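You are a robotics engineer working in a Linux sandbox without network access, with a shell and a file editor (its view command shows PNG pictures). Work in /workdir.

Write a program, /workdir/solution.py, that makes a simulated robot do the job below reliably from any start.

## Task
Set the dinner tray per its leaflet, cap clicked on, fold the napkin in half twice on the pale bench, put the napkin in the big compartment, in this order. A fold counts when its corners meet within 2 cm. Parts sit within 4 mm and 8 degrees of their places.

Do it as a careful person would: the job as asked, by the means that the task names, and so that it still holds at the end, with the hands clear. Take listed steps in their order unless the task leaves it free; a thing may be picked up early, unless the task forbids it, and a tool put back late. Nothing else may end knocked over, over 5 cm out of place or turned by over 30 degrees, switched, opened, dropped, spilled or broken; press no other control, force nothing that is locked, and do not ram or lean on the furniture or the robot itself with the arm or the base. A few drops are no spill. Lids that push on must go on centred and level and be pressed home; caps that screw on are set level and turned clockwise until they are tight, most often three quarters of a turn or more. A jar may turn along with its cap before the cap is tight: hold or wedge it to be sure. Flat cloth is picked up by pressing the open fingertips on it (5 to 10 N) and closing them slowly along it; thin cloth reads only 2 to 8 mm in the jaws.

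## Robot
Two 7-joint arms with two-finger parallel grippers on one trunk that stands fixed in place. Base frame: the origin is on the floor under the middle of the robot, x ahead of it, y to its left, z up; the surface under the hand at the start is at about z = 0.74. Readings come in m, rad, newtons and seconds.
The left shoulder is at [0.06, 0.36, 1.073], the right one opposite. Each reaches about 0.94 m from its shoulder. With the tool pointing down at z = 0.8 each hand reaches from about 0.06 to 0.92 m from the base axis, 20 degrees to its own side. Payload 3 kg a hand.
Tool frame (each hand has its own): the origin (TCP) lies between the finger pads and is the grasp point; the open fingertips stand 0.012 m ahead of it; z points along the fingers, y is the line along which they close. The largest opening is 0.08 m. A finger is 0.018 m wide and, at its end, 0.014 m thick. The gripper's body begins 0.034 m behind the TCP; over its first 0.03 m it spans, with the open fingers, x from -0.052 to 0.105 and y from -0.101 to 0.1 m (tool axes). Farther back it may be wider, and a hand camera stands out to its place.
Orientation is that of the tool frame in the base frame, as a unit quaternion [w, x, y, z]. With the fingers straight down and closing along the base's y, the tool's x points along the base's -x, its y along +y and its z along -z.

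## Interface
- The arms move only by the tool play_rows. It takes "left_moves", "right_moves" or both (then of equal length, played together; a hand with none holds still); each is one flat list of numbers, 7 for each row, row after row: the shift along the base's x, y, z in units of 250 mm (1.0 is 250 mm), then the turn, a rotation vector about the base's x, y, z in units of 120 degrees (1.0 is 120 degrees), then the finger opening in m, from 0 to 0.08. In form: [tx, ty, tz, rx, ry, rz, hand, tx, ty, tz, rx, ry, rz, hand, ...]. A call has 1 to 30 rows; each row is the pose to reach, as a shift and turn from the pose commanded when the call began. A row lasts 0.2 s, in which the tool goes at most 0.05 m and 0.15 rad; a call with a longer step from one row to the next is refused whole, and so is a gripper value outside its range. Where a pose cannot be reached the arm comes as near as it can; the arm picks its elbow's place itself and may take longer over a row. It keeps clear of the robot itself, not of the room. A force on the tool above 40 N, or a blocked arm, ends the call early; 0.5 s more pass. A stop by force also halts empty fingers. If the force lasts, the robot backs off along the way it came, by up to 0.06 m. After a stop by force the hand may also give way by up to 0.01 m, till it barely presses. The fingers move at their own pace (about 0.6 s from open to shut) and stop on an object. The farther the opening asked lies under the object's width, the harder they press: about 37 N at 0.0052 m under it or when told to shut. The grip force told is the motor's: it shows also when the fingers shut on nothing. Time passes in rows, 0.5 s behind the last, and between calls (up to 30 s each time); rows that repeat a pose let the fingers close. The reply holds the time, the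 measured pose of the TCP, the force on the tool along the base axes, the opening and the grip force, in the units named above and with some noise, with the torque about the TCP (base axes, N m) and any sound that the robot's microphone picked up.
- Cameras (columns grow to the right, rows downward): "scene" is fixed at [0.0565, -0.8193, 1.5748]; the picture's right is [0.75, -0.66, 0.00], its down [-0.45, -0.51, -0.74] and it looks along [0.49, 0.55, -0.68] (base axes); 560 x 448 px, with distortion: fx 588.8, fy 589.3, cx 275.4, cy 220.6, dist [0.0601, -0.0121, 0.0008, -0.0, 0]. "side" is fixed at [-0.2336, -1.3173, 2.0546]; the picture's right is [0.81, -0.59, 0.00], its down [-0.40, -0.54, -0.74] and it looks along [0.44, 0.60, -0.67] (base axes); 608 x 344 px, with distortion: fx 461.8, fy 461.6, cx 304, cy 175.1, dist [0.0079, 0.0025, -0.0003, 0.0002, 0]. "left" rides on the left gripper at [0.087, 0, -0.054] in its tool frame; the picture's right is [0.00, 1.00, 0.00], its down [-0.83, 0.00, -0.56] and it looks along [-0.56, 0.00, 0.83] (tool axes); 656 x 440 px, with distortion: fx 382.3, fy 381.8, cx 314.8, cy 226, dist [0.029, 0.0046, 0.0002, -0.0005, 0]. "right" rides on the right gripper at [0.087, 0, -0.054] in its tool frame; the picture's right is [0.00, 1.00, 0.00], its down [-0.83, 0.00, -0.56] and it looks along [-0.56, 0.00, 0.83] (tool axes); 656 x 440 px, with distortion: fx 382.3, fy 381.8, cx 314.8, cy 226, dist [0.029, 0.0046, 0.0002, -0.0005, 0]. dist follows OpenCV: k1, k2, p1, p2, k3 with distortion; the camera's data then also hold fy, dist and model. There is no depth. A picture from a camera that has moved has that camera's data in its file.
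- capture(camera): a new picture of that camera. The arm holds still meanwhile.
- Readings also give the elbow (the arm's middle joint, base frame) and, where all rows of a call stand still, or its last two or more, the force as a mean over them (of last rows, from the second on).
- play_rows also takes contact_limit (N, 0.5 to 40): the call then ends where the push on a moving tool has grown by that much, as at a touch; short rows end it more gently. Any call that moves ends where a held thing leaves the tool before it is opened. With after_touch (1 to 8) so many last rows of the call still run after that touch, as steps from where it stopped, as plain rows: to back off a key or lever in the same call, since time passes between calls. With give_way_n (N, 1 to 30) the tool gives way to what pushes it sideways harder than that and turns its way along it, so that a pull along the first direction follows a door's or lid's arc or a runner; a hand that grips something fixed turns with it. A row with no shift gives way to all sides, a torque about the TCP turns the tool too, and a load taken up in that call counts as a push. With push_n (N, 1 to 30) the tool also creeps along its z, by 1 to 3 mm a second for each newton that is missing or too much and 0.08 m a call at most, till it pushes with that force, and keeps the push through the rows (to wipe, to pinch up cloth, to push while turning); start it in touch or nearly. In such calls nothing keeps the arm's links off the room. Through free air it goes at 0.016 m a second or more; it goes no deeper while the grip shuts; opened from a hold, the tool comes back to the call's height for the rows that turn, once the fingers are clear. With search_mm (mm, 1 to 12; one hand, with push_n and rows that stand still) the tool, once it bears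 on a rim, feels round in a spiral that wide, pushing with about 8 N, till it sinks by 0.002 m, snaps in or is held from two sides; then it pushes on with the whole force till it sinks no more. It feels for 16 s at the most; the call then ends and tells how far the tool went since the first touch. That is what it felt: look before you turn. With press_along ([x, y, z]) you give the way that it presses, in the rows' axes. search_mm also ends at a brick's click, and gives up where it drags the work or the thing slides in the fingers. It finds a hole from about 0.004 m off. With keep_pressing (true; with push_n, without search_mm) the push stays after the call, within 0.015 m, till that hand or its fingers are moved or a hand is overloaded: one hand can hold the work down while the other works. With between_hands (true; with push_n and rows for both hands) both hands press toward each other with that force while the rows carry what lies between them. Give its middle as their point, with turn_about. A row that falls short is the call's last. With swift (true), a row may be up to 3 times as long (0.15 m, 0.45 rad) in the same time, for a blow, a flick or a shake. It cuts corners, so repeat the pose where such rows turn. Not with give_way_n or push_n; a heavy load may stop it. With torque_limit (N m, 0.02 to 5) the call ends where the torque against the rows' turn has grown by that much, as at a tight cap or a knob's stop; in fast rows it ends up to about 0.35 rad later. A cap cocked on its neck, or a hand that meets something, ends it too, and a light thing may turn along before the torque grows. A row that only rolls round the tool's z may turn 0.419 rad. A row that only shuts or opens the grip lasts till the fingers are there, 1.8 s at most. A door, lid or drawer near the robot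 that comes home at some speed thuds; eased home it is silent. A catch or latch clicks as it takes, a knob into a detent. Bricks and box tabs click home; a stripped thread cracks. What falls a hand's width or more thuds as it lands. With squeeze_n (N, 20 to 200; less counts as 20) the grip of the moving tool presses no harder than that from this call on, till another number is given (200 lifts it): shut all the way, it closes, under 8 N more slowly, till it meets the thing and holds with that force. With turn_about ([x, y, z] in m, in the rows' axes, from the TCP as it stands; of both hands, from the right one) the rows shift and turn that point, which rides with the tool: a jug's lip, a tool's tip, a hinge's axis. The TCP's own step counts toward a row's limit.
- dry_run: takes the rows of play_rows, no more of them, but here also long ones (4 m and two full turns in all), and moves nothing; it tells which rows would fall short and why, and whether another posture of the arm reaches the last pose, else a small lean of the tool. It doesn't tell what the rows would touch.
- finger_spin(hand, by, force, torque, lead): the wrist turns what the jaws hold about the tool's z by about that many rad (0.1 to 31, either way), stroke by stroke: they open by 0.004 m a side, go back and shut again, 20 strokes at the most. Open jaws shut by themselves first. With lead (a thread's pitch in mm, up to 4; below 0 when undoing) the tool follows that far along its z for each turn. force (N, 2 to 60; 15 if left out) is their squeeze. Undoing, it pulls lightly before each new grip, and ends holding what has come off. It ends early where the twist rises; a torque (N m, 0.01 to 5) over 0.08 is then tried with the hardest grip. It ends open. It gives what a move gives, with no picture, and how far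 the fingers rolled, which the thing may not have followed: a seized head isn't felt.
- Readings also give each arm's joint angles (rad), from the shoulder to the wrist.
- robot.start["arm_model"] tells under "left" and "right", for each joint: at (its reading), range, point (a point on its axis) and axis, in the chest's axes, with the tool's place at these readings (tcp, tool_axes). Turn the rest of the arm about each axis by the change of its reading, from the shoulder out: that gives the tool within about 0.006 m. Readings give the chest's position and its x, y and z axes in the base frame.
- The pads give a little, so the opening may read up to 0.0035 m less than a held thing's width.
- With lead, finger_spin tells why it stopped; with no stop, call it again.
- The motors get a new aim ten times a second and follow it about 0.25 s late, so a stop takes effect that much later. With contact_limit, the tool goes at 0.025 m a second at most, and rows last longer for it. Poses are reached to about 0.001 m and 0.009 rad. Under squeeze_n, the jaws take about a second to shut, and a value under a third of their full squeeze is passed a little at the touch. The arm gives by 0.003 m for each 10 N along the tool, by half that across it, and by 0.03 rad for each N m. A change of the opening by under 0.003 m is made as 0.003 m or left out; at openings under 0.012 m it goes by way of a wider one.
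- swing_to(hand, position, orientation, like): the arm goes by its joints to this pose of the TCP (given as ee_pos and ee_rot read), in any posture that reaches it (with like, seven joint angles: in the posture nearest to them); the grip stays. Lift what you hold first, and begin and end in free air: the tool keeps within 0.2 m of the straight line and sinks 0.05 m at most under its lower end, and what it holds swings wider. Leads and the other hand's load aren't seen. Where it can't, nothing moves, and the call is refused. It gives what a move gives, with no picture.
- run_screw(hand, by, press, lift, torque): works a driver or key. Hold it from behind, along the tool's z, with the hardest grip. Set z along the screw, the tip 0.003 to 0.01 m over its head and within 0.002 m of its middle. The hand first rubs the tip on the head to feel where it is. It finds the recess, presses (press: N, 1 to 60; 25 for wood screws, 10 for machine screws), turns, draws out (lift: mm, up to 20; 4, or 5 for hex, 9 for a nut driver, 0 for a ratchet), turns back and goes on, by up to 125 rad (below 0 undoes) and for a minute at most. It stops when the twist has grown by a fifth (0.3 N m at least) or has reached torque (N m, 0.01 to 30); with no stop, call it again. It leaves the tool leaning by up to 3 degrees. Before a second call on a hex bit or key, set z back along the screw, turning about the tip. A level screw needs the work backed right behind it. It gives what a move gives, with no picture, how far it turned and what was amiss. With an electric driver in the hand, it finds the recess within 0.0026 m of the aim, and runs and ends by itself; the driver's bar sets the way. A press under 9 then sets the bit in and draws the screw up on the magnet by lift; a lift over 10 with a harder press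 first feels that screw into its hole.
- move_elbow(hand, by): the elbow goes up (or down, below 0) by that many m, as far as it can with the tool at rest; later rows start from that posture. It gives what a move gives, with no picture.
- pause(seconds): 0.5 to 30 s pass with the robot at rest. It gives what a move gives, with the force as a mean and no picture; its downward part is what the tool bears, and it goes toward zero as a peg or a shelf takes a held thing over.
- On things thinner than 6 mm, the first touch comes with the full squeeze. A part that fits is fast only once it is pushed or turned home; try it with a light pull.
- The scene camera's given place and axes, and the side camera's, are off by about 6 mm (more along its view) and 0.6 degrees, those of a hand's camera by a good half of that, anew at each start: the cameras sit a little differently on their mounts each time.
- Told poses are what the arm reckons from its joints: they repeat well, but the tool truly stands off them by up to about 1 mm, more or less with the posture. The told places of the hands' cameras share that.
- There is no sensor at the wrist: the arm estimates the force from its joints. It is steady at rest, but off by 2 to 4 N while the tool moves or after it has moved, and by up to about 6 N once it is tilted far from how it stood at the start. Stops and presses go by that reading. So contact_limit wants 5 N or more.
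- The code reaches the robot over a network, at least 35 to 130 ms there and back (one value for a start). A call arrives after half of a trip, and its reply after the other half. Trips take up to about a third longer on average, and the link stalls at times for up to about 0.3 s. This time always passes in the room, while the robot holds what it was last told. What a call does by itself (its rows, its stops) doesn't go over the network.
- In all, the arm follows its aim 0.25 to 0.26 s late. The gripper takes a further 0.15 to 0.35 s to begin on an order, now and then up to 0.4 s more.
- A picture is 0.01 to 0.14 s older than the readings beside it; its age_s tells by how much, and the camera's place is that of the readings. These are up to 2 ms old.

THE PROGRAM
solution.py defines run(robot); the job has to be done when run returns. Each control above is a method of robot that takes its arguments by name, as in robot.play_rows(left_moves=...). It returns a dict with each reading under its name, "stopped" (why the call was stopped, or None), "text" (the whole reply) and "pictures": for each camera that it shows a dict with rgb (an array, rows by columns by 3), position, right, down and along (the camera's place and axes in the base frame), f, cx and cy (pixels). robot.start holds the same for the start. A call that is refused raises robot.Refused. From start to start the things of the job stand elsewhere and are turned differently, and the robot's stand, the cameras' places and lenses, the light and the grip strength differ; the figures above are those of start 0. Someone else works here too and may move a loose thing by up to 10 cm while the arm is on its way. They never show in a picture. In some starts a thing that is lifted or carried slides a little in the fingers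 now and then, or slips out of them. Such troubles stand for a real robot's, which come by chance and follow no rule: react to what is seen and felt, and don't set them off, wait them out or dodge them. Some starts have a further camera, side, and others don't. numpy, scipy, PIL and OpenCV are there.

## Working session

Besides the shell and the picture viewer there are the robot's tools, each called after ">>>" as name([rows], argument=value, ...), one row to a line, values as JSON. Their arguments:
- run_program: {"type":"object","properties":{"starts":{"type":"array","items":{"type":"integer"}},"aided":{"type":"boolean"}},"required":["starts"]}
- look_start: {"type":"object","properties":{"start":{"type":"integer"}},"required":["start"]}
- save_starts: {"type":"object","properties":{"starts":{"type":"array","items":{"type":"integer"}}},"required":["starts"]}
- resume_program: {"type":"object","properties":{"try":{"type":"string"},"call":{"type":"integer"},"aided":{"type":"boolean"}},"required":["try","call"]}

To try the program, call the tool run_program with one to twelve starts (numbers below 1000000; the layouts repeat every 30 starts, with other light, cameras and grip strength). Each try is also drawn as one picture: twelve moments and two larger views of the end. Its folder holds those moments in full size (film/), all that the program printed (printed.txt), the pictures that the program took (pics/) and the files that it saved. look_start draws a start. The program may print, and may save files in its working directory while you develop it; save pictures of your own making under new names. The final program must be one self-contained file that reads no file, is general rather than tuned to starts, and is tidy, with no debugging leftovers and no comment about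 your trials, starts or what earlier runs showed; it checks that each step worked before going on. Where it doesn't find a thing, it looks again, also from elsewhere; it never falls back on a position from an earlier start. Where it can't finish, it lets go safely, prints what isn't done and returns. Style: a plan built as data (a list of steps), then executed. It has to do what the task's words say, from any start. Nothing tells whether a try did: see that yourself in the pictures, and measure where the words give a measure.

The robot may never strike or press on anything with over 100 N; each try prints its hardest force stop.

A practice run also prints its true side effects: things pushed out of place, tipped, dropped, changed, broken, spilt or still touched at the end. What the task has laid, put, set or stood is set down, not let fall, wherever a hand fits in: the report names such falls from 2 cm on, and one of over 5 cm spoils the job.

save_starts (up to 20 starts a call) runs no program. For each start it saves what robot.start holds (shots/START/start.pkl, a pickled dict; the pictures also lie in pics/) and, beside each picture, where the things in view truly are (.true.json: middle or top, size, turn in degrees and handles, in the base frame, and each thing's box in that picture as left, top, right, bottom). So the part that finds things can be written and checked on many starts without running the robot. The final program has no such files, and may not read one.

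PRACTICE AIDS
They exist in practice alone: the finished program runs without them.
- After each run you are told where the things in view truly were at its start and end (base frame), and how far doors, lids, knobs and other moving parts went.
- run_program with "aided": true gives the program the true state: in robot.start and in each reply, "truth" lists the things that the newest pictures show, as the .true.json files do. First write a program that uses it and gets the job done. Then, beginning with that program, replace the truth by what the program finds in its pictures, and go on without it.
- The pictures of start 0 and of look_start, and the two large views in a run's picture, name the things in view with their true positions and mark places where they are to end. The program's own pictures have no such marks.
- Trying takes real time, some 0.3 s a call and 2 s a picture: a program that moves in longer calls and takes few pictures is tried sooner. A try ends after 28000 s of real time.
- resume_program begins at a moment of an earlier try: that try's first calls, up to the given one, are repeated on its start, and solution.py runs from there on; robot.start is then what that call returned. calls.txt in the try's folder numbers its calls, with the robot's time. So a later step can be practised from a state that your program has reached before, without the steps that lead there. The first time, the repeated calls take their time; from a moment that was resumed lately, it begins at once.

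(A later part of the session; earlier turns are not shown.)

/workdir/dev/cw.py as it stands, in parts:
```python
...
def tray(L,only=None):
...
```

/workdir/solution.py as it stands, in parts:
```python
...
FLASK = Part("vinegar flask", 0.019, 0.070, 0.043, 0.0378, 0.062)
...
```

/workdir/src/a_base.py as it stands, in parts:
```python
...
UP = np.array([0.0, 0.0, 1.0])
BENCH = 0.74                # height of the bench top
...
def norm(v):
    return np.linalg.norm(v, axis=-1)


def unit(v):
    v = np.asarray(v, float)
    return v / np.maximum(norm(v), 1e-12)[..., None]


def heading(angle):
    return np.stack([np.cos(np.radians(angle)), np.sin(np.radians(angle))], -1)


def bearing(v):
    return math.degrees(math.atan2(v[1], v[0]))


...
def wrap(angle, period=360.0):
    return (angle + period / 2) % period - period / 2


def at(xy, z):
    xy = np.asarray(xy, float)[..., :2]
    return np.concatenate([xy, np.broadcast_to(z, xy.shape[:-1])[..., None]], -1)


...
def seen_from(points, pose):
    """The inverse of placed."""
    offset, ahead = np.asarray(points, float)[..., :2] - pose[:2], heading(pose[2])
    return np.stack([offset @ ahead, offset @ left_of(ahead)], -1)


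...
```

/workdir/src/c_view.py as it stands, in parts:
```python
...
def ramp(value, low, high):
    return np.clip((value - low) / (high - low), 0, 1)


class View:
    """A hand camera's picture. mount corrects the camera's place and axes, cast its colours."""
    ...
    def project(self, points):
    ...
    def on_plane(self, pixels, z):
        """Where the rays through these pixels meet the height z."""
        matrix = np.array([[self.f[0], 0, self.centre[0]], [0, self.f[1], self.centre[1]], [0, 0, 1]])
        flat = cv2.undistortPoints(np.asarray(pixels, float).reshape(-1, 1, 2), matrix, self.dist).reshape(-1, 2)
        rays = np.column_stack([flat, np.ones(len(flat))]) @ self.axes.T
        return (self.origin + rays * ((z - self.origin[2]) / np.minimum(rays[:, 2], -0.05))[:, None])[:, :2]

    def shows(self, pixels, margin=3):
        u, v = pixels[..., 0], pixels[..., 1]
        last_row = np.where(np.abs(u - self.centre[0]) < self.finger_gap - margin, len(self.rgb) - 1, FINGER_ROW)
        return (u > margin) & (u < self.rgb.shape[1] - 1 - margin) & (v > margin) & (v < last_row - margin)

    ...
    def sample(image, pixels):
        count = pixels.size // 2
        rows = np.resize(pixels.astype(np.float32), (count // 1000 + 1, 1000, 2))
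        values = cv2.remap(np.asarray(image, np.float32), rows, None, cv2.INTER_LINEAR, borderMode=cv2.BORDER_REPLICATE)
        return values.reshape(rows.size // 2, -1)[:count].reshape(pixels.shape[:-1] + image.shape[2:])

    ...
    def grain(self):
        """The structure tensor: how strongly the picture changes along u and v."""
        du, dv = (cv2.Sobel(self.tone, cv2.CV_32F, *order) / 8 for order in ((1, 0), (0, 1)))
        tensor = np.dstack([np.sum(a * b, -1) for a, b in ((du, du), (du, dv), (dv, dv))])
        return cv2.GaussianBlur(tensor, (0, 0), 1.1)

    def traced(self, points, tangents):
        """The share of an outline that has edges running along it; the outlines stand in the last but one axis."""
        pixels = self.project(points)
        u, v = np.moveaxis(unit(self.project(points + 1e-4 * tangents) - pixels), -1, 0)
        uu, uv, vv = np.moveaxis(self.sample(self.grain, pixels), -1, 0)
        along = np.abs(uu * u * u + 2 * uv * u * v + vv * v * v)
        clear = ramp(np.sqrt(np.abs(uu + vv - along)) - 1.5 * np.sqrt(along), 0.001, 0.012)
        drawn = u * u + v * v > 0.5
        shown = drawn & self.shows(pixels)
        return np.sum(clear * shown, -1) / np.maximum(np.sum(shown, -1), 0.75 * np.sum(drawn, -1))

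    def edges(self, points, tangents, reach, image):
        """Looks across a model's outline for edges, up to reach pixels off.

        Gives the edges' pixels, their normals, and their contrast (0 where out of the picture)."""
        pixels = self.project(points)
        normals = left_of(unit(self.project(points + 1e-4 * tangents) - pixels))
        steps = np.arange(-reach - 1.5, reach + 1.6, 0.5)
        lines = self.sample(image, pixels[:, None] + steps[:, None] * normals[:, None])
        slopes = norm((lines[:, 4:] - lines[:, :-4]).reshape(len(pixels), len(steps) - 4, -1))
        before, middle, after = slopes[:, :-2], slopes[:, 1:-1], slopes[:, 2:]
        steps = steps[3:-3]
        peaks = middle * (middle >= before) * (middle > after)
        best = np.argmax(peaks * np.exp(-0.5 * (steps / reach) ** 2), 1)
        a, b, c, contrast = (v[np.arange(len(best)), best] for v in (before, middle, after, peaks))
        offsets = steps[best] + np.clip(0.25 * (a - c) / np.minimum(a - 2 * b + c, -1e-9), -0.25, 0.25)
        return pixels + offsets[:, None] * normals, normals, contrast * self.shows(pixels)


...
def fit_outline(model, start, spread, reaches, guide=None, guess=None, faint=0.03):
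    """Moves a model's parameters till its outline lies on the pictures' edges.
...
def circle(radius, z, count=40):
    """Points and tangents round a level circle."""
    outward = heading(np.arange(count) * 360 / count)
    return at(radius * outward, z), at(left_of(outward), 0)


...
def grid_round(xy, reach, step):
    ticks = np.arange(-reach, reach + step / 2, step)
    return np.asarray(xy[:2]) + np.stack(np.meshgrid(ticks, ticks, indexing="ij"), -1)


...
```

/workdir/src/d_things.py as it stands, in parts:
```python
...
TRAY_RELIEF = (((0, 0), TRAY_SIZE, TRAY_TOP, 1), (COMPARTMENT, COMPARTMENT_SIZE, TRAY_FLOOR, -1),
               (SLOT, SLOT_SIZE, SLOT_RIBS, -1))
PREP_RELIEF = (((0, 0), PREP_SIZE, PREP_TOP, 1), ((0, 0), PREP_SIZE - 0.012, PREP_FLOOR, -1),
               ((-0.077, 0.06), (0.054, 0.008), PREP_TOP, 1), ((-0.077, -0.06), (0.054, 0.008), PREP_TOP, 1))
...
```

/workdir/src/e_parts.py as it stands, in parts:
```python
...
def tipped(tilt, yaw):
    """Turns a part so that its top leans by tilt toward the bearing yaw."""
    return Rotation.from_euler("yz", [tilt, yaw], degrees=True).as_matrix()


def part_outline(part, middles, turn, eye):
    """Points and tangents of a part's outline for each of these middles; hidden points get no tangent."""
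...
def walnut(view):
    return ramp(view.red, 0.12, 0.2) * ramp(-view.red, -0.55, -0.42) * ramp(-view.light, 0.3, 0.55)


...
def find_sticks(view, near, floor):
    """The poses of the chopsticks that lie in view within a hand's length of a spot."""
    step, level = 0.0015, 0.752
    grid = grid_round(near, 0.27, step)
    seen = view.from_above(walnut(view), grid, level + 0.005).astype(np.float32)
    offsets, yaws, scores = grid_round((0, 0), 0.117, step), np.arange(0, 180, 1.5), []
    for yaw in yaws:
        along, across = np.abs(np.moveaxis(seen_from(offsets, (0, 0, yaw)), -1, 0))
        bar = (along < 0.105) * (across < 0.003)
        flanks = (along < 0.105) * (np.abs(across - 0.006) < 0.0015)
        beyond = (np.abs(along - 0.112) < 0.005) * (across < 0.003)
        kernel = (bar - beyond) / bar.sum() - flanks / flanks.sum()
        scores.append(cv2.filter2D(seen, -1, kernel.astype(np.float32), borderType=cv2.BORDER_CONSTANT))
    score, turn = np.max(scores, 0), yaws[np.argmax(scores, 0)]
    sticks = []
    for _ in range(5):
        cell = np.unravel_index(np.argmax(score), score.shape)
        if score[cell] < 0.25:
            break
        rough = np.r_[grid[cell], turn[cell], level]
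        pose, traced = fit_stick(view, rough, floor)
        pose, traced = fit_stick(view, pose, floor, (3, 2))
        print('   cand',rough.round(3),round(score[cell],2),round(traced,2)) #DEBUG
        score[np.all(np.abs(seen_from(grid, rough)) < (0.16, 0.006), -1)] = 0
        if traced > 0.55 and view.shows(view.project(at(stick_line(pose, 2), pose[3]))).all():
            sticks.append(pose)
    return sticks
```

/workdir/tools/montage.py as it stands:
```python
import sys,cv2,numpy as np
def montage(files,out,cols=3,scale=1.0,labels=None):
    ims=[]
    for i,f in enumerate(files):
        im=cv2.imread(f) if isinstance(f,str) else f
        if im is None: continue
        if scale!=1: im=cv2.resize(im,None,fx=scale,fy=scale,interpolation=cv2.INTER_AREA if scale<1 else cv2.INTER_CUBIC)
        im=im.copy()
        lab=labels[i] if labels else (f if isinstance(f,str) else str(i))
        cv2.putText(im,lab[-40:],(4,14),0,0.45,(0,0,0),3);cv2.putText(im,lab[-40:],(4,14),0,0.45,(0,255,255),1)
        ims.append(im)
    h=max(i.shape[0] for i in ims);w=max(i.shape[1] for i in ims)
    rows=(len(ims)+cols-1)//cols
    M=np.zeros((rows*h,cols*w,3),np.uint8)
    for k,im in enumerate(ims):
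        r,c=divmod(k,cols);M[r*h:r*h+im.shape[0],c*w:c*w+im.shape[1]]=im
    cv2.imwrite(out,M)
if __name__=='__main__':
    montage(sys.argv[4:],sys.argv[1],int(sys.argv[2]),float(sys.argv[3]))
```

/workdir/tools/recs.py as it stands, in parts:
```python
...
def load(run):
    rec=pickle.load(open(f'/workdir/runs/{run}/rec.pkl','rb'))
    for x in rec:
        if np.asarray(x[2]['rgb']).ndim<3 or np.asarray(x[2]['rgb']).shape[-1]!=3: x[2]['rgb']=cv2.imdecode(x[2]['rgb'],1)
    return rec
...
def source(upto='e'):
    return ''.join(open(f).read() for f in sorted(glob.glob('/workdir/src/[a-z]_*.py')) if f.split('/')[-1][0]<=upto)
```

```bash
cd /workdir; sed -i 's|kernel = (bar - beyond) / bar.sum() - flanks / flanks.sum()|kernel = bar / bar.sum() - beyond / bar.sum() - flanks / flanks.sum()|' src/e_parts.py; export OMP_NUM_THREADS=1 OPENBLAS_NUM_THREADS=1; python3 /tmp/finds.py 071_start{6,63}
```

```text
   cand [ 0.36   0.089 94.5    0.752] 0.84 0.96
   cand [ 0.394  0.094 94.5    0.752] 0.84 0.88
   cand [ 0.297  0.226 90.     0.752] 0.47 0.48
   cand [ 0.271  0.298 46.5    0.752] 0.35 0.14
   cand [  0.249   0.089 118.5     0.752] 0.28 0.24
start6 8 survey_parts 2 [[-1.1, 0.9, 0.3, 0.5], [-1.4, 0.8, 0.5, 0.5]] 4.4
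   cand [ 0.359  0.09  94.5    0.752] 0.9 0.99
   cand [ 0.394  0.092 94.5    0.752] 0.87 0.96
   cand [ 0.299  0.225 90.     0.752] 0.8 0.55
   cand [ 0.298 -0.028 90.     0.752] 0.58 0.56
   cand [ 0.293  0.147 85.5    0.752] 0.26 0.32
start6 19 lost 2 [[-1.7, 0.4, 0.4, 0.5], [-2.2, 0.8, 0.4, 0.5]] 4.3
   cand [ 0.395  0.093 94.5    0.752] 0.89 0.81
   cand [ 0.36   0.09  94.5    0.752] 0.88 0.95
   cand [ 0.296  0.217 90.     0.752] 0.45 0.5
   cand [ 0.296 -0.026 90.     0.752] 0.44 0.48
   cand [ 0.231  0.229 88.5    0.752] 0.44 0.15
start6 44 sticks 2 [[-2.2, 0.4, 0.7, 0.5], [-1.9, 0.6, 0.4, 0.5]] 4.3
   cand [ 0.36   0.091 94.5    0.752] 0.89 0.99
   cand [ 0.295  0.219 90.     0.752] 0.45 0.49
   cand [ 0.295 -0.026 90.     0.752] 0.45 0.5
   cand [ 0.231  0.207 90.     0.752] 0.45 0.15
   cand [ 0.231 -0.015 90.     0.752] 0.38 0.18
start6 50 sticks 2 [[-1.8, 0.7, 0.4, 0.5]] 4.6
   cand [ 0.351  0.03  94.5    0.752] 0.91 0.81
   cand [ 0.294  0.123 90.     0.752] 0.47 0.58
   cand [ 0.294 -0.131 90.     0.752] 0.46 0.53
   cand [ 0.2    0.156 88.5    0.752] 0.38 0.22
   cand [ 0.198 -0.117 91.5    0.752] 0.36 0.05
start6 55 lost 2 [[-8.3, 1.5, 0.8, 7.5], [98.7, 52.4, -4.2, -8.5]] 4.8
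   cand [ 0.351  0.03  94.5    0.752] 0.94 0.92
   cand [ 0.231  0.211 88.5    0.752] 0.46 0.12
   cand [ 0.296  0.222 90.     0.752] 0.44 0.5
   cand [ 0.294 -0.023 90.     0.752] 0.42 0.52
   cand [ 0.231 -0.012 90.     0.752] 0.38 0.18
start6 56 sticks 2 [[-4.1, 1.3, 0.2, 7.5]] 4.5
   cand [ 0.352  0.028 94.5    0.752] 0.93 0.9
   cand [ 0.295  0.22  90.     0.752] 0.45 0.48
   cand [ 0.23   0.206 90.     0.752] 0.45 0.16
   cand [ 0.295 -0.025 90.     0.752] 0.42 0.51
   cand [ 0.23  -0.014 90.     0.752] 0.37 0.16
start6 59 sticks 2 [[-3.5, 0.8, 0.2, 7.5]] 4.4
   cand [ 0.255 -0.55  90.     0.752] 0.46 0.1
   cand [ 0.299 -0.677 90.     0.752] 0.4 0.45
   cand [ 0.365 -0.523 91.5    0.752] 0.34 0.61
   cand [ 0.353 -0.545 90.     0.752] 0.32 0.89
   cand [ 0.257 -0.71  91.5    0.752] 0.29 0.04
start6 62 end 2 [[5.0, 16.5, 0.1, -0.0], [-18.4, 22.7, -0.0, 3.5]] 4.6
   cand [ 0.381  0.111 90.     0.752] 0.86 0.9
   cand [ 0.346  0.113 90.     0.752] 0.86 0.94
   cand [ 0.298  0.242 90.     0.752] 0.47 0.47
   cand [ 0.271  0.312 46.5    0.752] 0.36 0.11
   cand [  0.249   0.089 118.5     0.752] 0.25 0.22
start63 8 survey_parts 2 [[-1.5, -0.9, -0.5, 0.5], [-1.2, -0.8, -0.5, 0.5]] 5.3
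   cand [ 0.38   0.113 90.     0.752] 0.85 0.77
start63 31 lost 2 [[-1.7, -0.6, -0.6, 0.5]] 4.3
LYING {'name': 'vinegar flask', 'centre': [0.476, 0.007, 0.763], 'size': [0.038, 0.038, 0.07], 'yaw': -91.0, 'tilt': 90, 'foot_top_z': [0.74, 0.787]} (array([  0.458,   0.005,   0.764,  92.65 , 178.745]), np.float64(0.7735857052103262)) 9.691203117370605
   cand [ 0.382  0.11  90.     0.752] 0.89 0.8
   cand [ 0.347  0.11  90.     0.752] 0.88 0.82
   cand [ 0.296 -0.002 90.     0.752] 0.55 0.52
   cand [ 0.296  0.158 90.     0.752] 0.52 0.61
   cand [ 0.214  0.239 90.     0.752] 0.48 0.01
start63 44 sticks 2 [[-3.5, -1.4, -0.0, 0.5], [-3.3, -1.3, -0.3, 0.5], [47.3, 50.0, -0.4, -15.5]] 4.7
   cand [ 0.347  0.11  90.     0.752] 0.89 0.86
   cand [ 0.296 -0.003 90.     0.752] 0.56 0.46
   cand [ 0.296  0.158 90.     0.752] 0.52 0.65
   cand [ 0.214  0.239 88.5    0.752] 0.45 0.03
   cand [ 0.214  0.008 91.5    0.752] 0.38 0.05
start63 50 sticks 2 [[-3.1, -1.2, -0.4, 0.5], [47.8, 50.2, -0.4, -15.5]] 4.1
   cand [ 0.369 -0.527 90.     0.752] 0.48 0.92
   cand [ 0.258 -0.545 90.     0.752] 0.46 0.07
   cand [ 0.298 -0.682 90.     0.752] 0.37 0.44
   cand [ 0.355 -0.497 91.5    0.752] 0.33 0.79
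   cand [ 0.384 -0.568 88.5    0.752] 0.31 0.39
start63 56 end 2 [[-4.0, 0.3, -0.0, -0.0], [30.0, 11.1, -0.3, 3.5]] 4.1
```

```bash
cd /workdir; cat > /tmp/v.py <<'E'
import sys,pickle,time; sys.path.insert(0,'/workdir/tools'); import recs
from montage import montage
exec(recs.source())
M=pickle.load(open('/workdir/dev/mounts.pkl','rb'))
ims=[]
def get(run,i):
    x=recs.load(run)[i]; return View(x[2],M[run],x[4]['cast'],x[4]['right_opening']),x
def show(v): return np.clip(v.rgb*235.0/np.percentile(v.rgb,99),0,255).astype(np.uint8)[...,::-1].copy()
for run,i in (('071_start6',62),('071_start63',56),('071_start6',56)):
    v,x=get(run,i); ims+= [show(v)[60:300],np.dstack([(walnut(v)*255).astype(np.uint8)]*3)[60:300]]
v,x=get('071_start63',31); im=show(v)
P,T=part_outline(FLASK,np.array([[.458,.005,.764]]),tipped(92.65,178.7),v.origin)
for p,t in zip(v.project(P[0]),T[0]):
    if norm(t): cv2.circle(im,tuple(p.astype(int)),1,(255,0,0),-1)
cv2.circle(im,tuple(v.project(np.array([.476,.007,.763])).astype(int)),2,(0,0,255),-1)
ims+=[im[60:300],show(get('071_start20',70)[0])[60:300]]
montage(ims,'/workdir/view/out.png',2,0.9,['']*8)
E
python3 /tmp/v.py
```

```text
(no output)
```

View /workdir/view/out.png

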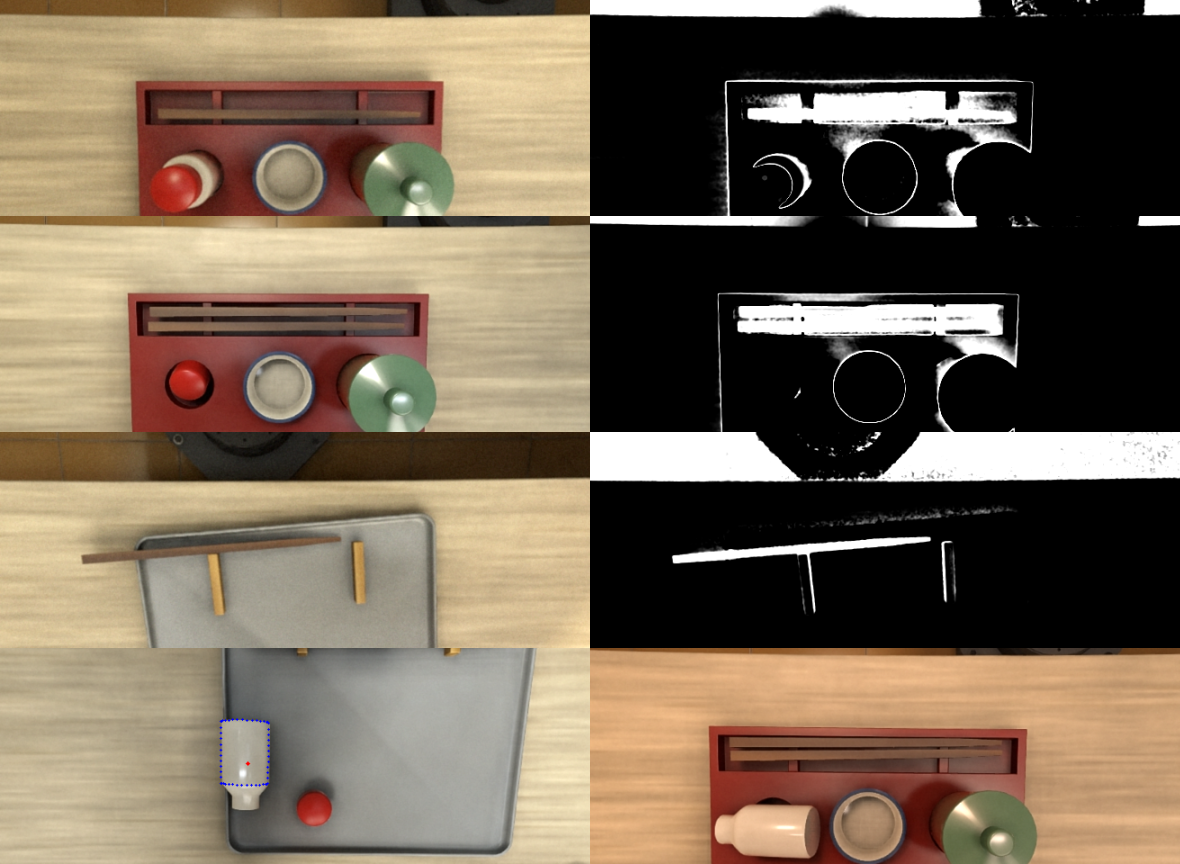

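```bash
cd /workdir; cat > src/e_parts.py <<'E'
# ---------------------------------------------------------------- the parts

def green(view):
    return ramp(-view.red, -0.03, 0.08) * ramp(-view.blue, 0.03, 0.12)


def blue(view):
    return ramp(view.blue, -0.06, 0.04)


def scarlet(view):
    return ramp(view.red, 0.55, 1.05)


def cream(view):
    tint = ramp(-view.blue, 0.03, 0.08) * ramp(view.red, -0.04, 0.01) * ramp(-view.red, -0.4, -0.25)
    return tint * ramp(view.light, -1.2, -0.8)


def walnut(view):
    return ramp(view.red, 0.12, 0.2) * ramp(-view.red, -0.55, -0.42) * ramp(-view.light, 0.3, 0.55)


# Every part is a solid of revolution; rings are (radius, height over the foot). cones: pairs of rings that
# span its outline; marks: rings that show from above; paint: points that have its colour; grip: the TCP's
# height over what it stands on; width: what the jaws then read; opening: to come down round it.
Part = namedtuple("Part", "name colour cones marks paint radius height grip width opening")
CUP = Part("tea cup", green, (((0.025, 0.002), (0.028, 0.072)),), ((0.026, 0.072),),
           ((0.027, 0.071),), 0.028, 0.072, 0.055, 0.0546, 0.080)
DISH = Part("dipping dish", blue, (((0.024, 0.001), (0.029, 0.027)),), ((0.0265, 0.027),),
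            ((0.0278, 0.027),), 0.029, 0.027, 0.0265, 0.0557, 0.078)
LID = Part("tea cup lid", green, (((0.0288, 0.009), (0.0288, 0.0105)),), ((0.007, 0.029),),
           ((0.019, 0.012),), 0.029, 0.029, 0.030, 0.0147, 0.040)
FLASK = Part("vinegar flask", cream, (((0.019, 0.001), (0.019, 0.050)), ((0.011, 0.060), (0.011, 0.070))),
             ((0.0077, 0.070),), ((0.013, 0.030),), 0.019, 0.070, 0.043, 0.0378, 0.062)
CAP = Part("flask cap", scarlet, (((0.0145, 0.001), (0.0144, 0.017)),), (),
           ((0.009, 0.010),), 0.015, 0.020, 0.015, 0.0288, 0.052)
STICK = Part("chopstick", walnut, (((0.0042, 0.0), (0.0032, 0.21)),), (),
             tuple((0.0, height) for height in np.linspace(0.008, 0.2, 12)), 0.0035, 0.21, 0.0135, 0.0058, 0.022)
PARTS = (CUP, DISH, LID, FLASK, CAP, STICK)


def tipped(tilt, yaw):
    """Turns a part so that its top leans by tilt toward the bearing yaw."""
    return Rotation.from_euler("yz", [tilt, yaw], degrees=True).as_matrix()


def part_outline(part, middles, turn, eye):
    """Points and tangents of a part's outline for each of these middles; hidden points get no tangent."""
    centre = part.height / 2 * UP
    eyes = (eye - middles) @ turn + centre
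    over = eyes[:, 2:]
    points, tangents = [], []

    def ring(radius, height, showing):
        own, round_it = circle(radius, height, 32 if radius > 0.005 else 12)
        points.append(np.broadcast_to(own, (len(eyes), *own.shape)))
        tangents.append(round_it * np.broadcast_to(showing(unit(own[:, :2])), (len(eyes), len(own)))[..., None])

    for radius, height in part.marks:
        ring(radius, height, lambda outward: over > height)
    for cone in part.cones:
        (low_radius, low), (high_radius, high) = cone
        girth = low_radius + (high_radius - low_radius) * (over - low) / (high - low)
        ring(low_radius, low, lambda outward: (eyes[:, :2] @ outward.T > girth) | (over < low))
        ring(high_radius, high, lambda outward: (eyes[:, :2] @ outward.T > girth) | (over > high))
        slant = girth / np.maximum(norm(eyes[:, :2]), 1e-6)[:, None]
        share = np.linspace(0.1, 0.9, min(24, round((high - low) / 0.003)))[:, None]
        for sign in (-1, 1):
            angle = np.degrees(np.arctan2(eyes[:, 1:2], eyes[:, :1]) + sign * np.arccos(np.clip(slant, -1, 1)))
            first, last = (at(radius * heading(angle), height) for radius, height in cone)
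            points.append(first + share * (last - first))
            tangents.append(unit(last - first) * (np.abs(slant[..., None]) < 0.9) * np.ones_like(share))
    return (np.concatenate(points, 1) - centre) @ turn.T + middles[:, None], np.concatenate(tangents, 1) @ turn.T


def likeness(view, part, colour, middles, turn):
    """How well the picture shows the part at each of these middles, from 0 to 1."""
    paint = np.concatenate([circle(*ring, 12 // len(part.paint))[0] for ring in part.paint])
    pixels = view.project(middles[:, None] + (paint - part.height / 2 * UP) @ turn.T)
    shown = view.shows(pixels)
    score = np.sum(view.sample(colour, pixels) * shown, 1) / np.maximum(np.sum(shown, 1), 9)
    likely = score > max(0.6 if part is STICK else 0.25, 0.5 * score.max(initial=0))
    if likely.any():
        score[likely] = np.sqrt(score[likely]) * view.traced(*part_outline(part, middles[likely], turn, view.origin))
    return score * likely


def fit_part(views, part, pose, shift=0.003, lift=0.0004, lean=1.0, reaches=(4, 2, 2)):
    """Refines a part's pose (its middle, tilt and yaw), and gives its likeness in the last view there."""
    def turned(p):
        return tipped(*pose[3:]) @ Rotation.from_rotvec([p[3], p[4], 0], degrees=True).as_matrix()

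    def model(p):
        return [(view, *(column[0] for column in part_outline(part, p[None, :3], turned(p), view.origin)))
                for view in views]

    best, _ = fit_outline(model, np.r_[pose[:3], 0, 0], (shift, shift, lift, lean, lean), reaches)
    axis = turned(best)[:, 2]
    score = likeness(views[-1], part, part.colour(views[-1]), best[None, :3], turned(best))[0]
    return np.r_[best[:3], math.degrees(math.acos(np.clip(axis[2], -1, 1))), bearing(axis)], score


def apart(part, pose, other):
    """How far two poses of a part lie from each other; along a chopstick it counts for little."""
    if part is STICK:
        return norm(seen_from(pose, other[[0, 1, 4]]) * (0.05, 1))
    return norm(pose[:3] - other[:3])


def find_part(view, part, middles, tilt):
    """Poses of a part near these middles, upright or tilted any way, with their likeness; the best comes first."""
    colour, rough, fits = part.colour(view), [], []
    pixels = view.project(middles)
    wanted = view.shows(pixels)
    if tilt:
        busy = ndimage.uniform_filter(np.sqrt(view.grain[..., 0] + view.grain[..., 2]).clip(0, 0.02), 61)
        wanted &= (view.sample(colour, pixels) > 0.3) & ((view.sample(busy, pixels) > 0.005) | (part is STICK))
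    middles = middles[wanted]
    for yaw in np.arange(0, 180, 1.5) if part is STICK else range(0, 360, 15) if tilt else (0,):
        score = likeness(view, part, colour, middles, tipped(tilt, yaw))
        rough += [(score[k], np.r_[middles[k], tilt, yaw]) for k in np.argsort(-score)[:40]]
    rough.sort(key=lambda entry: -entry[0])
    for score, pose in rough:
        if score > max(0.2, 0.6 * rough[0][0]) and len(fits) < 5 \
                and all(apart(part, pose, other) > 0.006 for other, _ in fits):
            fits.append(fit_part([view], part, pose, lean=6.0 if tilt else 1.0))
    return sorted(fits, key=lambda fit: -fit[1])


E
cat > /tmp/finds.py <<'E'
import sys,pickle,time; sys.path.insert(0,'/workdir/tools'); import recs
exec(recs.source())
M=pickle.load(open('/workdir/dev/mounts.pkl','rb'))
np.set_printoptions(precision=3,suppress=True,linewidth=200)
def floor0(xy,margin,prep,tray):
    z=np.full(xy.shape[:-1],BENCH)
    for pose,relief in ((prep,PREP_RELIEF),(tray,TRAY_RELIEF)):
        local=seen_from(xy,pose)
        for middle,size,height,sign in relief:
            z[np.all(np.abs(local-middle)<np.divide(size,2)+sign*margin,-1)]=height
    return z
for run in sys.argv[1:]:
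    r=recs.load(run); t=[t for t in r[8][3] if t['name']=='grey prep tray'] or [t for t in r[8][3] if t['name']=='dipping dish']
    prep=np.r_[t[0]['centre'][:2],t[0]['yaw']+90]; tray=np.r_[np.array([t for t in r[0][3] if t['name']=='big compartment'][0]['top'][:2])-(.055,0),0]
    floor=lambda xy,m: floor0(xy,m,prep,tray)
    for i,x in enumerate(r):
        if not x[0].startswith(('sticks','survey_parts','lost','end')): continue
        v=View(x[2],M[run],x[4]['cast'],x[4]['right_opening']); near=v.on_plane([[315,220]],.75)[0]
        g=grid_round(near,0.18,0.002).reshape(-1,2); g=g[g[:,0]>tray[0]-.21]
        t0=time.time(); S=find_part(v,STICK,at(g,.758),90); t0=time.time()-t0
        T=[t for t in x[3] if 'walnut' in t['name']]
        out=[]
        for s,sc in S:
            t=min(T,key=lambda t:norm(s[:2]-t['centre'][:2])) if T else None
            out.append('FALSE' if t is None else (np.r_[seen_from(s,(*t['centre'][:2],t['yaw']+180))*1000,wrap(s[4]-t['yaw']-180),s[3]-90,sc*100]).round(1).tolist())
        print(run[4:],i,x[0],len(T),out,round(t0,1))
        if x[0] in('lost','end'):
          for t in x[3]:
            for p in PARTS:
              if t['name']==p.name and t['tilt']>45:
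                t0=time.time(); g=grid_round(near,0.15,0.003).reshape(-1,2); mids=at(g,floor(g,.008)+p.radius)
                print('LYING',t['centre'],find_part(v,p,mids,90)[:3],time.time()-t0)
E
export OMP_NUM_THREADS=1 OPENBLAS_NUM_THREADS=1; (python3 /tmp/finds.py 071_start{6,63} > /tmp/o1 & python3 /tmp/finds.py 071_start{20,9} > /tmp/o2; wait); cat /tmp/o1 /tmp/o2 | sed 's/np.float64//g; s/array//g'
```

```text
start6 8 survey_parts 2 [[-1.2, 1.0, 0.3, -0.2, 81.2], [-1.4, 0.7, 0.4, -0.3, 77.0]] 1.0
start6 19 lost 2 [[-2.6, 1.0, 0.2, -1.6, 83.0], [-2.4, 0.9, 0.4, -0.7, 80.1]] 0.5
start6 44 sticks 2 [[-1.8, 0.2, 0.3, 0.7, 89.3], [9.0, 0.5, 0.3, 1.0, 80.4]] 0.5
start6 50 sticks 2 [[-1.4, 0.5, 0.2, 0.5, 80.8]] 0.3
start6 55 lost 2 [[-1.6, 1.0, 0.9, -1.6, 88.0]] 0.4
start6 56 sticks 2 [[-4.4, 1.1, 0.3, -2.5, 86.9]] 0.4
start6 59 sticks 2 [[-3.9, 0.6, 0.4, -2.5, 85.7]] 0.5
start6 62 end 2 [[-1.5, -0.1, -0.1, 1.0, 87.4], [-4.1, 13.8, 7.0, -1.3, 50.2], [11.0, 7.5, -7.5, 2.0, 49.6], [10.7, -7.1, 0.8, 2.6, 0.0]] 1.4
start63 8 survey_parts 2 [[-1.5, -0.6, -0.4, -0.1, 78.2], [-1.7, -1.0, -0.5, -0.1, 71.4]] 0.7
start63 31 lost 2 [[-2.0, -0.1, -0.7, -0.5, 87.6]] 0.4
LYING [0.476, 0.007, 0.763] [(([ 0.477,  0.005,  0.763, 86.18 , -1.139]), (0.6438026235668013)), (([ 0.362, -0.046,  0.759, 98.498, 90.147]), (0.5348118599071018)), (([  0.458,   0.005,   0.763,  92.378, 179.364]), (0.5042463344018187))] 18.41860842704773
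start63 44 sticks 2 [[-1.7, -1.8, -1.0, 2.5, 84.4], [-3.7, -1.5, -0.4, -0.7, 80.2]] 0.5
start63 50 sticks 2 [[7.4, -1.5, -0.5, -0.5, 80.4]] 0.3
start63 56 end 2 [[4.2, 0.2, -0.1, -2.0, 88.3], [8.6, -2.4, 5.2, 0.8, 81.2], [-13.1, 4.5, 0.2, 0.6, 74.8]] 1.1
LYING [0.476, 0.006, 0.763] [(([ 0.351, -0.553,  0.776, 89.91 ,  0.307]), (0.6795923801072267)), (([ 0.351, -0.536,  0.776, 89.897, -0.138]), (0.6772078882507)), (([ 0.351, -0.529,  0.776, 89.854,  0.318]), (0.6720498773347732))] 8.106847286224365
start20 8 survey_parts 2 [[-17.9, -4.6, -0.3, -0.8, 86.2], [-17.9, -4.0, -0.7, -0.1, 85.8]] 0.6
start20 51 lost 2 [[-15.9, -1.8, -1.4, -2.1, 88.1]] 0.3
LYING [0.477, -0.549, 0.773] [(([ 0.558, -0.001,  0.759, 93.049, 88.469]), (0.48391684691483056)), (([  0.616,  -0.006,   0.759,  89.004, 105.883]), (0.47449983603242857)), (([ 0.52 , -0.005,  0.759, 87.551, 92.803]), (0.45878245336568624))] 19.304959535598755
start20 58 sticks 2 [[-1.2, -3.4, -0.8, 0.5, 86.1], [0.0, -2.8, -0.8, 2.0, 82.1]] 0.7
start20 64 sticks 2 [[9.1, -3.3, -0.8, 1.5, 80.0]] 0.4
start20 70 end 2 [[11.4, -0.9, 0.7, 1.1, 87.1], [11.0, -1.3, 0.3, -0.4, 86.9], [-8.7, -8.2, -5.8, 2.6, 69.3]] 1.6
LYING [0.487, -0.548, 0.773] [(([  0.489,  -0.485,   0.776,  83.548, -90.287]), (0.7201910790289157)), (([  0.488,  -0.55 ,   0.776,  92.422, -91.413]), (0.712718178833897)), (([ 0.489, -0.534,  0.776, 90.343, 89.157]), (0.7013806895892072))] 9.02850890159607
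LYING [0.541, -0.572, 0.755] [(([  0.546,  -0.577,   0.76 ,  90.796, 134.777]), (0.6638759555127086)), (([  0.542,  -0.572,   0.76 ,  90.829, 105.451]), (0.6085147775371985)), (([  0.481,  -0.442,   0.772,  91.479, -73.321]), (0.5968178758049875))] 0.974266767501831
start9 8 survey_parts 2 [[1.5, -0.0, -0.3, 0.7, 73.8], [-14.2, -0.7, -0.4, 0.1, 66.4]] 1.1
start9 40 sticks 2 [[0.4, -1.2, -0.1, -0.9, 86.7], [0.0, -1.0, -0.3, -1.2, 81.1]] 0.6
start9 46 sticks 2 [[0.1, -1.2, -0.3, -1.1, 81.3]] 0.3
start9 52 end 2 [[1.1, -0.8, -0.1, 0.2, 93.2], [1.1, -0.6, 0.2, 0.4, 90.5], [-9.1, 5.8, 5.8, 0.7, 86.3]] 1.4
```

```bash
cd /workdir; python3 - <<'E'
s=open('src/c_view.py').read()
a=s.index('    def traced('); b=s.index('    def edges(')
s=s[:a]+'''    def traced(self, points, tangents):
        """How well edges run along all strokes of each outline (outline, stroke, point, xyz), from 0 to 1."""
        pixels = self.project(points)
        u, v = np.moveaxis(unit(self.project(points + 1e-4 * tangents) - pixels), -1, 0)
        uu, uv, vv = np.moveaxis(self.sample(self.grain, pixels), -1, 0)
        along = np.abs(uu * u * u + 2 * uv * u * v + vv * v * v)
        clear = ramp(np.sqrt(np.abs(uu + vv - along)) - 1.3 * np.sqrt(along), 0.001, 0.012)
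        drawn = u * u + v * v > 0.5
        shown = drawn & self.shows(pixels)
        counts = shown.sum(-1)
        strokes = np.log(0.1 + 0.9 * np.sum(clear * shown, -1) / np.maximum(counts, 1))
        whole = np.exp(np.sum(strokes * counts, -1) / np.maximum(counts.sum(-1), 1))
        return whole * np.minimum(1, counts.sum(-1) / (0.75 * drawn.sum((-1, -2))))

'''+s[b:]
open('src/c_view.py','w').write(s)
s=open('src/e_parts.py').read()
a=s.index('def part_outline('); b=s.index('def likeness(')
s=s[:a]+'''def part_outline(part, middles, turn, eye, count=24):
    """Points and tangents of a part's outline, stroke by stroke, at each middle; hidden points get no tangent."""
    centre = part.height / 2 * UP
    eyes = (eye - middles) @ turn + centre
    over, strokes = eyes[:, 2:], []
    outward, round_it = circle(1.0, 0.0, count)
    share = np.linspace(0.1, 0.9, count)[:, None]
    rings = [(ring, over > ring[1]) for ring in part.marks]
    for cone in part.cones:
        (low_radius, low), (high_radius, high) = cone
        girth = low_radius + (high_radius - low_radius) * (over - low) / (high - low)
        facing = eyes @ outward.T > girth
        rings += [(cone[0], facing | (over < low)), (cone[1], facing | (over > high))]
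        slant = girth / np.maximum(norm(eyes[:, :2]), 1e-6)[:, None]
        for sign in (-1, 1):
            angle = np.degrees(np.arctan2(eyes[:, 1:2], eyes[:, :1]) + sign * np.arccos(np.clip(slant, -1, 1)))
            first, last = (at(radius * heading(angle), height) for radius, height in cone)
            showing = (np.abs(slant) < 0.9) & (np.arange(count) % math.ceil(0.04 / (high - low)) == 0)
            strokes.append((first + share * (last - first), unit(last - first) * showing[..., None]))
    strokes += [(radius * outward + height * UP, round_it * showing[..., None]) for (radius, height), showing in rings]
    points, tangents = (np.stack(np.broadcast_arrays(*column), 1) for column in zip(*strokes))
    return (points - centre) @ turn.T + middles[:, None, None], tangents @ turn.T


'''+s[b:]
s=s.replace('''(column[0] for column in part_outline''','''(column.reshape(-1, 3) for column in part_outline''')
s=s.replace('''            fits.append(fit_part([view], part, pose, lean=6.0 if tilt else 1.0))
''','''            for _ in range(2 if tilt else 0):
                pose = fit_part([view], part, pose, lean=6.0)[0]
                slid = pose[:3] + np.outer(np.arange(-0.025, 0.025, 0.0005), tipped(*pose[3:])[:, 2])
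                pose[:3] = slid[np.argmax(likeness(view, part, colour, slid, tipped(*pose[3:])))]
            fit = fit_part([view], part, pose, lean=3.0 if tilt else 1.0)
            fits.append(fit)
''')
open('src/e_parts.py','w').write(s)
E
sed -i 's/find_part(v,p,mids,90)\[:3\]/[np.r_[a,b].round(3).tolist() for a,b in find_part(v,p,mids,90)[:3]]/' /tmp/finds.py
export OMP_NUM_THREADS=1 OPENBLAS_NUM_THREADS=1; (python3 /tmp/finds.py 071_start{6,63} > /tmp/o1 & python3 /tmp/finds.py 071_start{20,9} > /tmp/o2; wait); cat /tmp/o1 /tmp/o2 | sed 's/np.float64//g; s/array//g'
```

```text
start6 8 survey_parts 2 [[-1.0, 1.0, 0.3, -0.1, 85.2], [-1.3, 0.7, 0.4, -0.1, 81.3], [138.1, -235.1, 34.8, -1.1, 45.1]] 2.0
start6 19 lost 2 [[-1.3, 0.9, 0.4, 0.4, 82.5], [-1.2, 1.0, 0.4, 1.4, 76.1]] 0.8
start6 44 sticks 2 [[-1.0, 0.2, 0.0, 2.1, 85.3], [-0.7, 0.4, 0.1, 1.9, 81.9]] 0.8
start6 50 sticks 2 [[-1.0, 0.5, 0.2, 1.1, 83.0]] 0.5
start6 55 lost 2 [[-1.7, 1.0, 1.0, -1.7, 81.5]] 0.5
start6 56 sticks 2 [[-4.6, 1.1, 0.3, -2.6, 89.3]] 0.5
start6 59 sticks 2 [[-4.4, 0.6, 0.3, -3.0, 80.5]] 0.6
start6 62 end 2 [[-1.7, -0.0, -0.1, 0.8, 91.6], [11.8, 8.1, -7.4, 2.8, 51.8], [-10.8, -7.1, -5.3, 2.9, 0.0]] 2.4
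start63 8 survey_parts 2 [[-1.4, -0.6, -0.5, 0.1, 73.3], [-18.3, -0.7, -0.6, 0.5, 69.0], [144.6, -247.1, 42.5, -2.8, 42.3]] 1.5
start63 31 lost 2 [[-2.1, -0.1, -0.7, -0.6, 89.4]] 0.6
LYING [0.476, 0.007, 0.763] [[0.477, 0.005, 0.763, 86.015, -1.17, 0.678], [0.466, 0.005, 0.764, 90.916, 179.378, 0.469], [0.569, 0.177, 0.759, 89.376, 89.859, 0.453]] 22.05586314201355
start63 44 sticks 2 [[-1.7, -1.8, -1.0, 2.8, 81.6], [-1.5, -1.5, -0.8, 2.9, 74.0]] 0.8
start63 50 sticks 2 [[-1.0, -1.4, -0.9, 3.4, 74.4]] 0.5
start63 56 end 2 [[-2.0, 0.4, 0.1, 1.5, 82.4], [9.1, 0.2, -0.0, -0.8, 73.9], [17.9, -8.4, -11.6, -1.0, 0.0]] 1.6
LYING [0.476, 0.006, 0.763] [[0.425, -0.527, 0.776, 89.176, 179.649, 0.616], [0.425, -0.524, 0.776, 88.826, 179.679, 0.612], [0.417, -0.525, 0.776, 89.764, -162.426, 0.535]] 10.552978038787842
start20 8 survey_parts 2 [[-0.6, -4.2, -0.4, -0.3, 80.3], [-0.5, -4.7, -0.5, -0.6, 79.6]] 1.2
start20 51 lost 2 [[0.2, -2.2, -2.3, -5.0, 95.2]] 0.5
LYING [0.477, -0.549, 0.773] [[0.52, -0.002, 0.759, 87.471, 91.705, 0.47], [0.558, -0.001, 0.759, 92.48, 87.788, 0.42], [0.638, 0.169, 0.759, 91.468, 88.579, 0.415]] 23.480615854263306
start20 58 sticks 2 [[-0.2, -3.3, -1.1, 2.0, 87.0], [-0.7, -2.8, -0.7, 1.2, 82.3]] 0.8
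start20 64 sticks 2 [[-0.3, -3.2, -0.8, 1.8, 84.0]] 0.5
start20 70 end 2 [[-2.3, -2.1, -0.4, -2.3, 78.7], [0.4, -2.0, -0.1, 2.4, 77.0], [-12.0, -8.9, -10.8, -1.0, 62.9], [18.7, -10.1, -11.2, 0.1, 58.0]] 2.0
LYING [0.487, -0.548, 0.773] [[0.488, -0.55, 0.776, 92.687, -91.372, 0.714], [0.489, -0.533, 0.776, 88.935, 88.718, 0.677], [0.481, -0.47, 0.776, 88.693, 179.854, 0.626]] 11.469308614730835
LYING [0.541, -0.572, 0.755] [[0.546, -0.576, 0.76, 91.223, -48.022, 0.735], [0.542, -0.566, 0.76, 91.365, 120.173, 0.683], [0.536, -0.569, 0.76, 90.139, 176.454, 0.682]] 1.878596544265747
start9 8 survey_parts 2 [[1.6, -0.0, -0.3, 0.3, 72.5], [-14.1, -0.6, -0.4, 1.6, 69.5], [149.3, -247.0, 24.8, -0.0, 54.2], [143.3, -233.7, 30.5, -1.6, 41.5]] 1.9
start9 40 sticks 2 [[2.0, -1.2, -0.6, 1.4, 83.4], [1.0, -1.0, -0.4, 0.3, 82.6]] 0.9
start9 46 sticks 2 [[0.6, -1.1, -0.4, -0.3, 85.3]] 0.5
start9 52 end 2 [[1.4, -0.8, -0.1, 0.7, 91.5], [1.6, -0.6, 0.2, 1.3, 88.6], [0.6, 5.8, 3.8, -0.3, 79.0], [18.4, -7.0, -10.8, -2.9, 56.0]] 1.9
```

```bash
cd /workdir; python3 - <<'E'
s=open('src/e_parts.py').read()
a=s.index('            for _ in range(2 if tilt else 0):'); b=s.index('    return sorted(fits')
s=s[:a]+'''            fits.append(fit_part([view], part, pose, lean=6.0 if tilt else 1.0))
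'''+s[b:]
s=s.replace('''    best, _ = fit_outline(model, np.r_[pose[:3], 0, 0], (shift''','''    if part is STICK:
        pose = slid_to_ends(views[0], pose)
    best, _ = fit_outline(model, np.r_[pose[:3], 0, 0], (shift''')
s=s.replace('''def fit_part(''','''def slid_to_ends(view, pose):
    """Slides a chopstick along itself till its colour ends at both of its ends."""
    axis, shifts = tipped(*pose[3:])[:, 2], np.arange(-0.03, 0.03, 0.0005)
    along = shifts[:, None, None] + np.outer((-1, 1), STICK.height / 2 + np.array([0.0015, -0.003, -0.022]))
    beyond, end, within = np.moveaxis(view.sample(view.tone, view.project(pose[:3] + along[..., None] * axis)), 2, 0)
    score = np.tanh(norm(beyond - end) / 0.08) - np.tanh(norm(end - within) / 0.16)
    return np.r_[pose[:3] + shifts[np.argmax(score.sum(1))] * axis, pose[3:]]


def fit_part(''')
s=s.replace('''FLASK = Part("vinegar flask", cream, (((0.019, 0.001), (0.019, 0.050)), ((0.011, 0.060), (0.011, 0.070))),
             ((0.0077, 0.070),), ((0.013, 0.030),), 0.019''','''FLASK = Part("vinegar flask", cream, (((0.019, 0.001), (0.019, 0.050)), ((0.011, 0.060), (0.011, 0.070))),
             ((0.0077, 0.070),), ((0.014, 0.006), (0.015, 0.025), (0.015, 0.045), (0.009, 0.066)), 0.019''')
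s=s.replace("np.linspace(0.008, 0.2, 12)","np.linspace(0.004, 0.204, 20)").replace("circle(*ring, 12 // len(part.paint))","circle(*ring, 20 // len(part.paint))").replace("np.maximum(np.sum(shown, 1), 9)","np.maximum(np.sum(shown, 1), 15)")
s=s.replace("score[likely] = np.sqrt(score[likely]) * view","score[likely] = ramp(score[likely], 0, 1 if part in (FLASK, STICK) else 0.6) \\\n            * view")
s=s.replace("max(0.6 if part is STICK else 0.25, 0.5 * score.max(initial=0))","max(0.25, (0.75 if part in (FLASK, STICK) else 0.5) * score.max(initial=0))")
open('src/e_parts.py','w').write(s)
E
export OMP_NUM_THREADS=1 OPENBLAS_NUM_THREADS=1; (python3 /tmp/finds.py 071_start{6,63} > /tmp/o1 & python3 /tmp/finds.py 071_start{20,9} > /tmp/o2; wait); cat /tmp/o1 /tmp/o2 | sed 's/np.float64//g; s/array//g'
```

```text
start6 8 survey_parts 2 [[-1.0, 1.0, 0.3, -0.1, 85.4], [-1.3, 0.7, 0.4, -0.1, 81.3]] 2.0
start6 19 lost 2 [[-1.7, 1.0, 0.4, -0.2, 81.9], [-2.2, 0.9, 0.4, -0.4, 77.3]] 0.9
start6 44 sticks 2 [[-2.1, 0.2, 0.4, 0.5, 85.1], [-1.7, 0.4, 0.3, 0.4, 81.2]] 0.8
start6 50 sticks 2 [[-1.7, 0.5, 0.3, 0.1, 81.5]] 0.6
start6 55 lost 2 [[-3.9, 1.0, 0.7, -1.0, 81.3]] 0.9
start6 56 sticks 2 [[-4.5, 1.1, 0.3, -2.5, 89.9]] 0.7
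start6 59 sticks 2 [[-4.4, 0.5, 0.3, -2.9, 80.7]] 0.6
start6 62 end 2 [[-2.3, -0.0, -0.2, -0.2, 91.5]] 2.6
start63 8 survey_parts 2 [[-1.4, -0.6, -0.4, 0.1, 73.5], [-1.7, -1.0, -0.5, 0.1, 69.4]] 1.4
start63 31 lost 2 [[-2.1, -0.1, -0.7, -0.6, 89.2]] 0.7
LYING [0.476, 0.007, 0.763] [[0.477, 0.005, 0.763, 87.071, -1.273, 0.679], [0.569, 0.181, 0.759, 89.747, 89.854, 0.456], [0.569, 0.176, 0.759, 88.87, 89.821, 0.447]] 13.180665016174316
start63 44 sticks 2 [[-3.2, -1.8, -0.5, 0.5, 81.1], [-3.1, -1.5, -0.5, 0.2, 73.2]] 1.0
start63 50 sticks 2 [[-2.8, -1.4, -0.5, 0.4, 75.2]] 0.7
start63 56 end 2 [[-2.7, 0.4, -0.1, 0.4, 82.2], [-2.8, 0.2, -0.0, -0.2, 68.1]] 1.9
LYING [0.476, 0.006, 0.763] [[0.415, -0.527, 0.776, 89.562, 179.597, 0.397], [0.415, -0.532, 0.776, 89.603, 178.988, 0.394], [0.339, -0.616, 0.759, 97.37, 0.458, 0.338]] 4.86126971244812
start20 8 survey_parts 2 [[-0.5, -4.2, -0.4, -0.5, 79.8], [-0.4, -4.6, -0.6, -0.5, 79.7]] 1.1
start20 51 lost 2 [[0.0, -2.3, -1.6, -2.9, 95.5]] 0.7
LYING [0.477, -0.549, 0.773] [[0.558, -0.012, 0.759, 88.947, 88.984, 0.368], [0.637, 0.161, 0.759, 90.63, 91.235, 0.363], [0.521, -0.012, 0.759, 88.768, 89.88, 0.353]] 16.618528842926025
start20 58 sticks 2 [[-1.2, -3.3, -0.8, 0.6, 86.6], [-1.4, -2.8, -0.6, 0.2, 80.6]] 1.0
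start20 64 sticks 2 [[-1.2, -3.2, -0.6, 0.3, 81.9]] 0.6
start20 70 end 2 [[-2.2, -2.0, -0.3, -1.4, 76.2], [-4.3, -2.1, -0.1, 0.1, 73.7], [-2.2, -9.9, -4.7, -1.1, 57.7]] 2.1
LYING [0.487, -0.548, 0.773] [[0.488, -0.55, 0.776, 92.171, -91.506, 0.682], [0.487, -0.546, 0.776, 87.735, -88.666, 0.624], [0.489, -0.527, 0.776, 90.872, 88.294, 0.587]] 4.868321418762207
LYING [0.541, -0.572, 0.755] [[0.546, -0.575, 0.76, 90.606, -45.07, 0.737], [0.542, -0.566, 0.76, 90.792, 119.91, 0.696], [0.536, -0.569, 0.76, 90.077, 178.516, 0.695]] 1.1461758613586426
start9 8 survey_parts 2 [[1.7, -0.0, -0.3, 0.4, 72.3], [1.8, -0.7, -0.4, 0.1, 71.7]] 2.0
start9 40 sticks 2 [[1.4, -1.2, -0.4, 0.5, 83.1], [0.5, -0.9, -0.3, -0.4, 81.1]] 1.0
start9 46 sticks 2 [[0.6, -1.1, -0.4, -0.4, 84.6]] 0.7
start9 52 end 2 [[1.0, -0.8, -0.1, 0.2, 90.8], [1.3, -0.6, 0.2, 0.8, 88.6], [0.8, 5.9, 3.9, 0.1, 75.2]] 2.5
```

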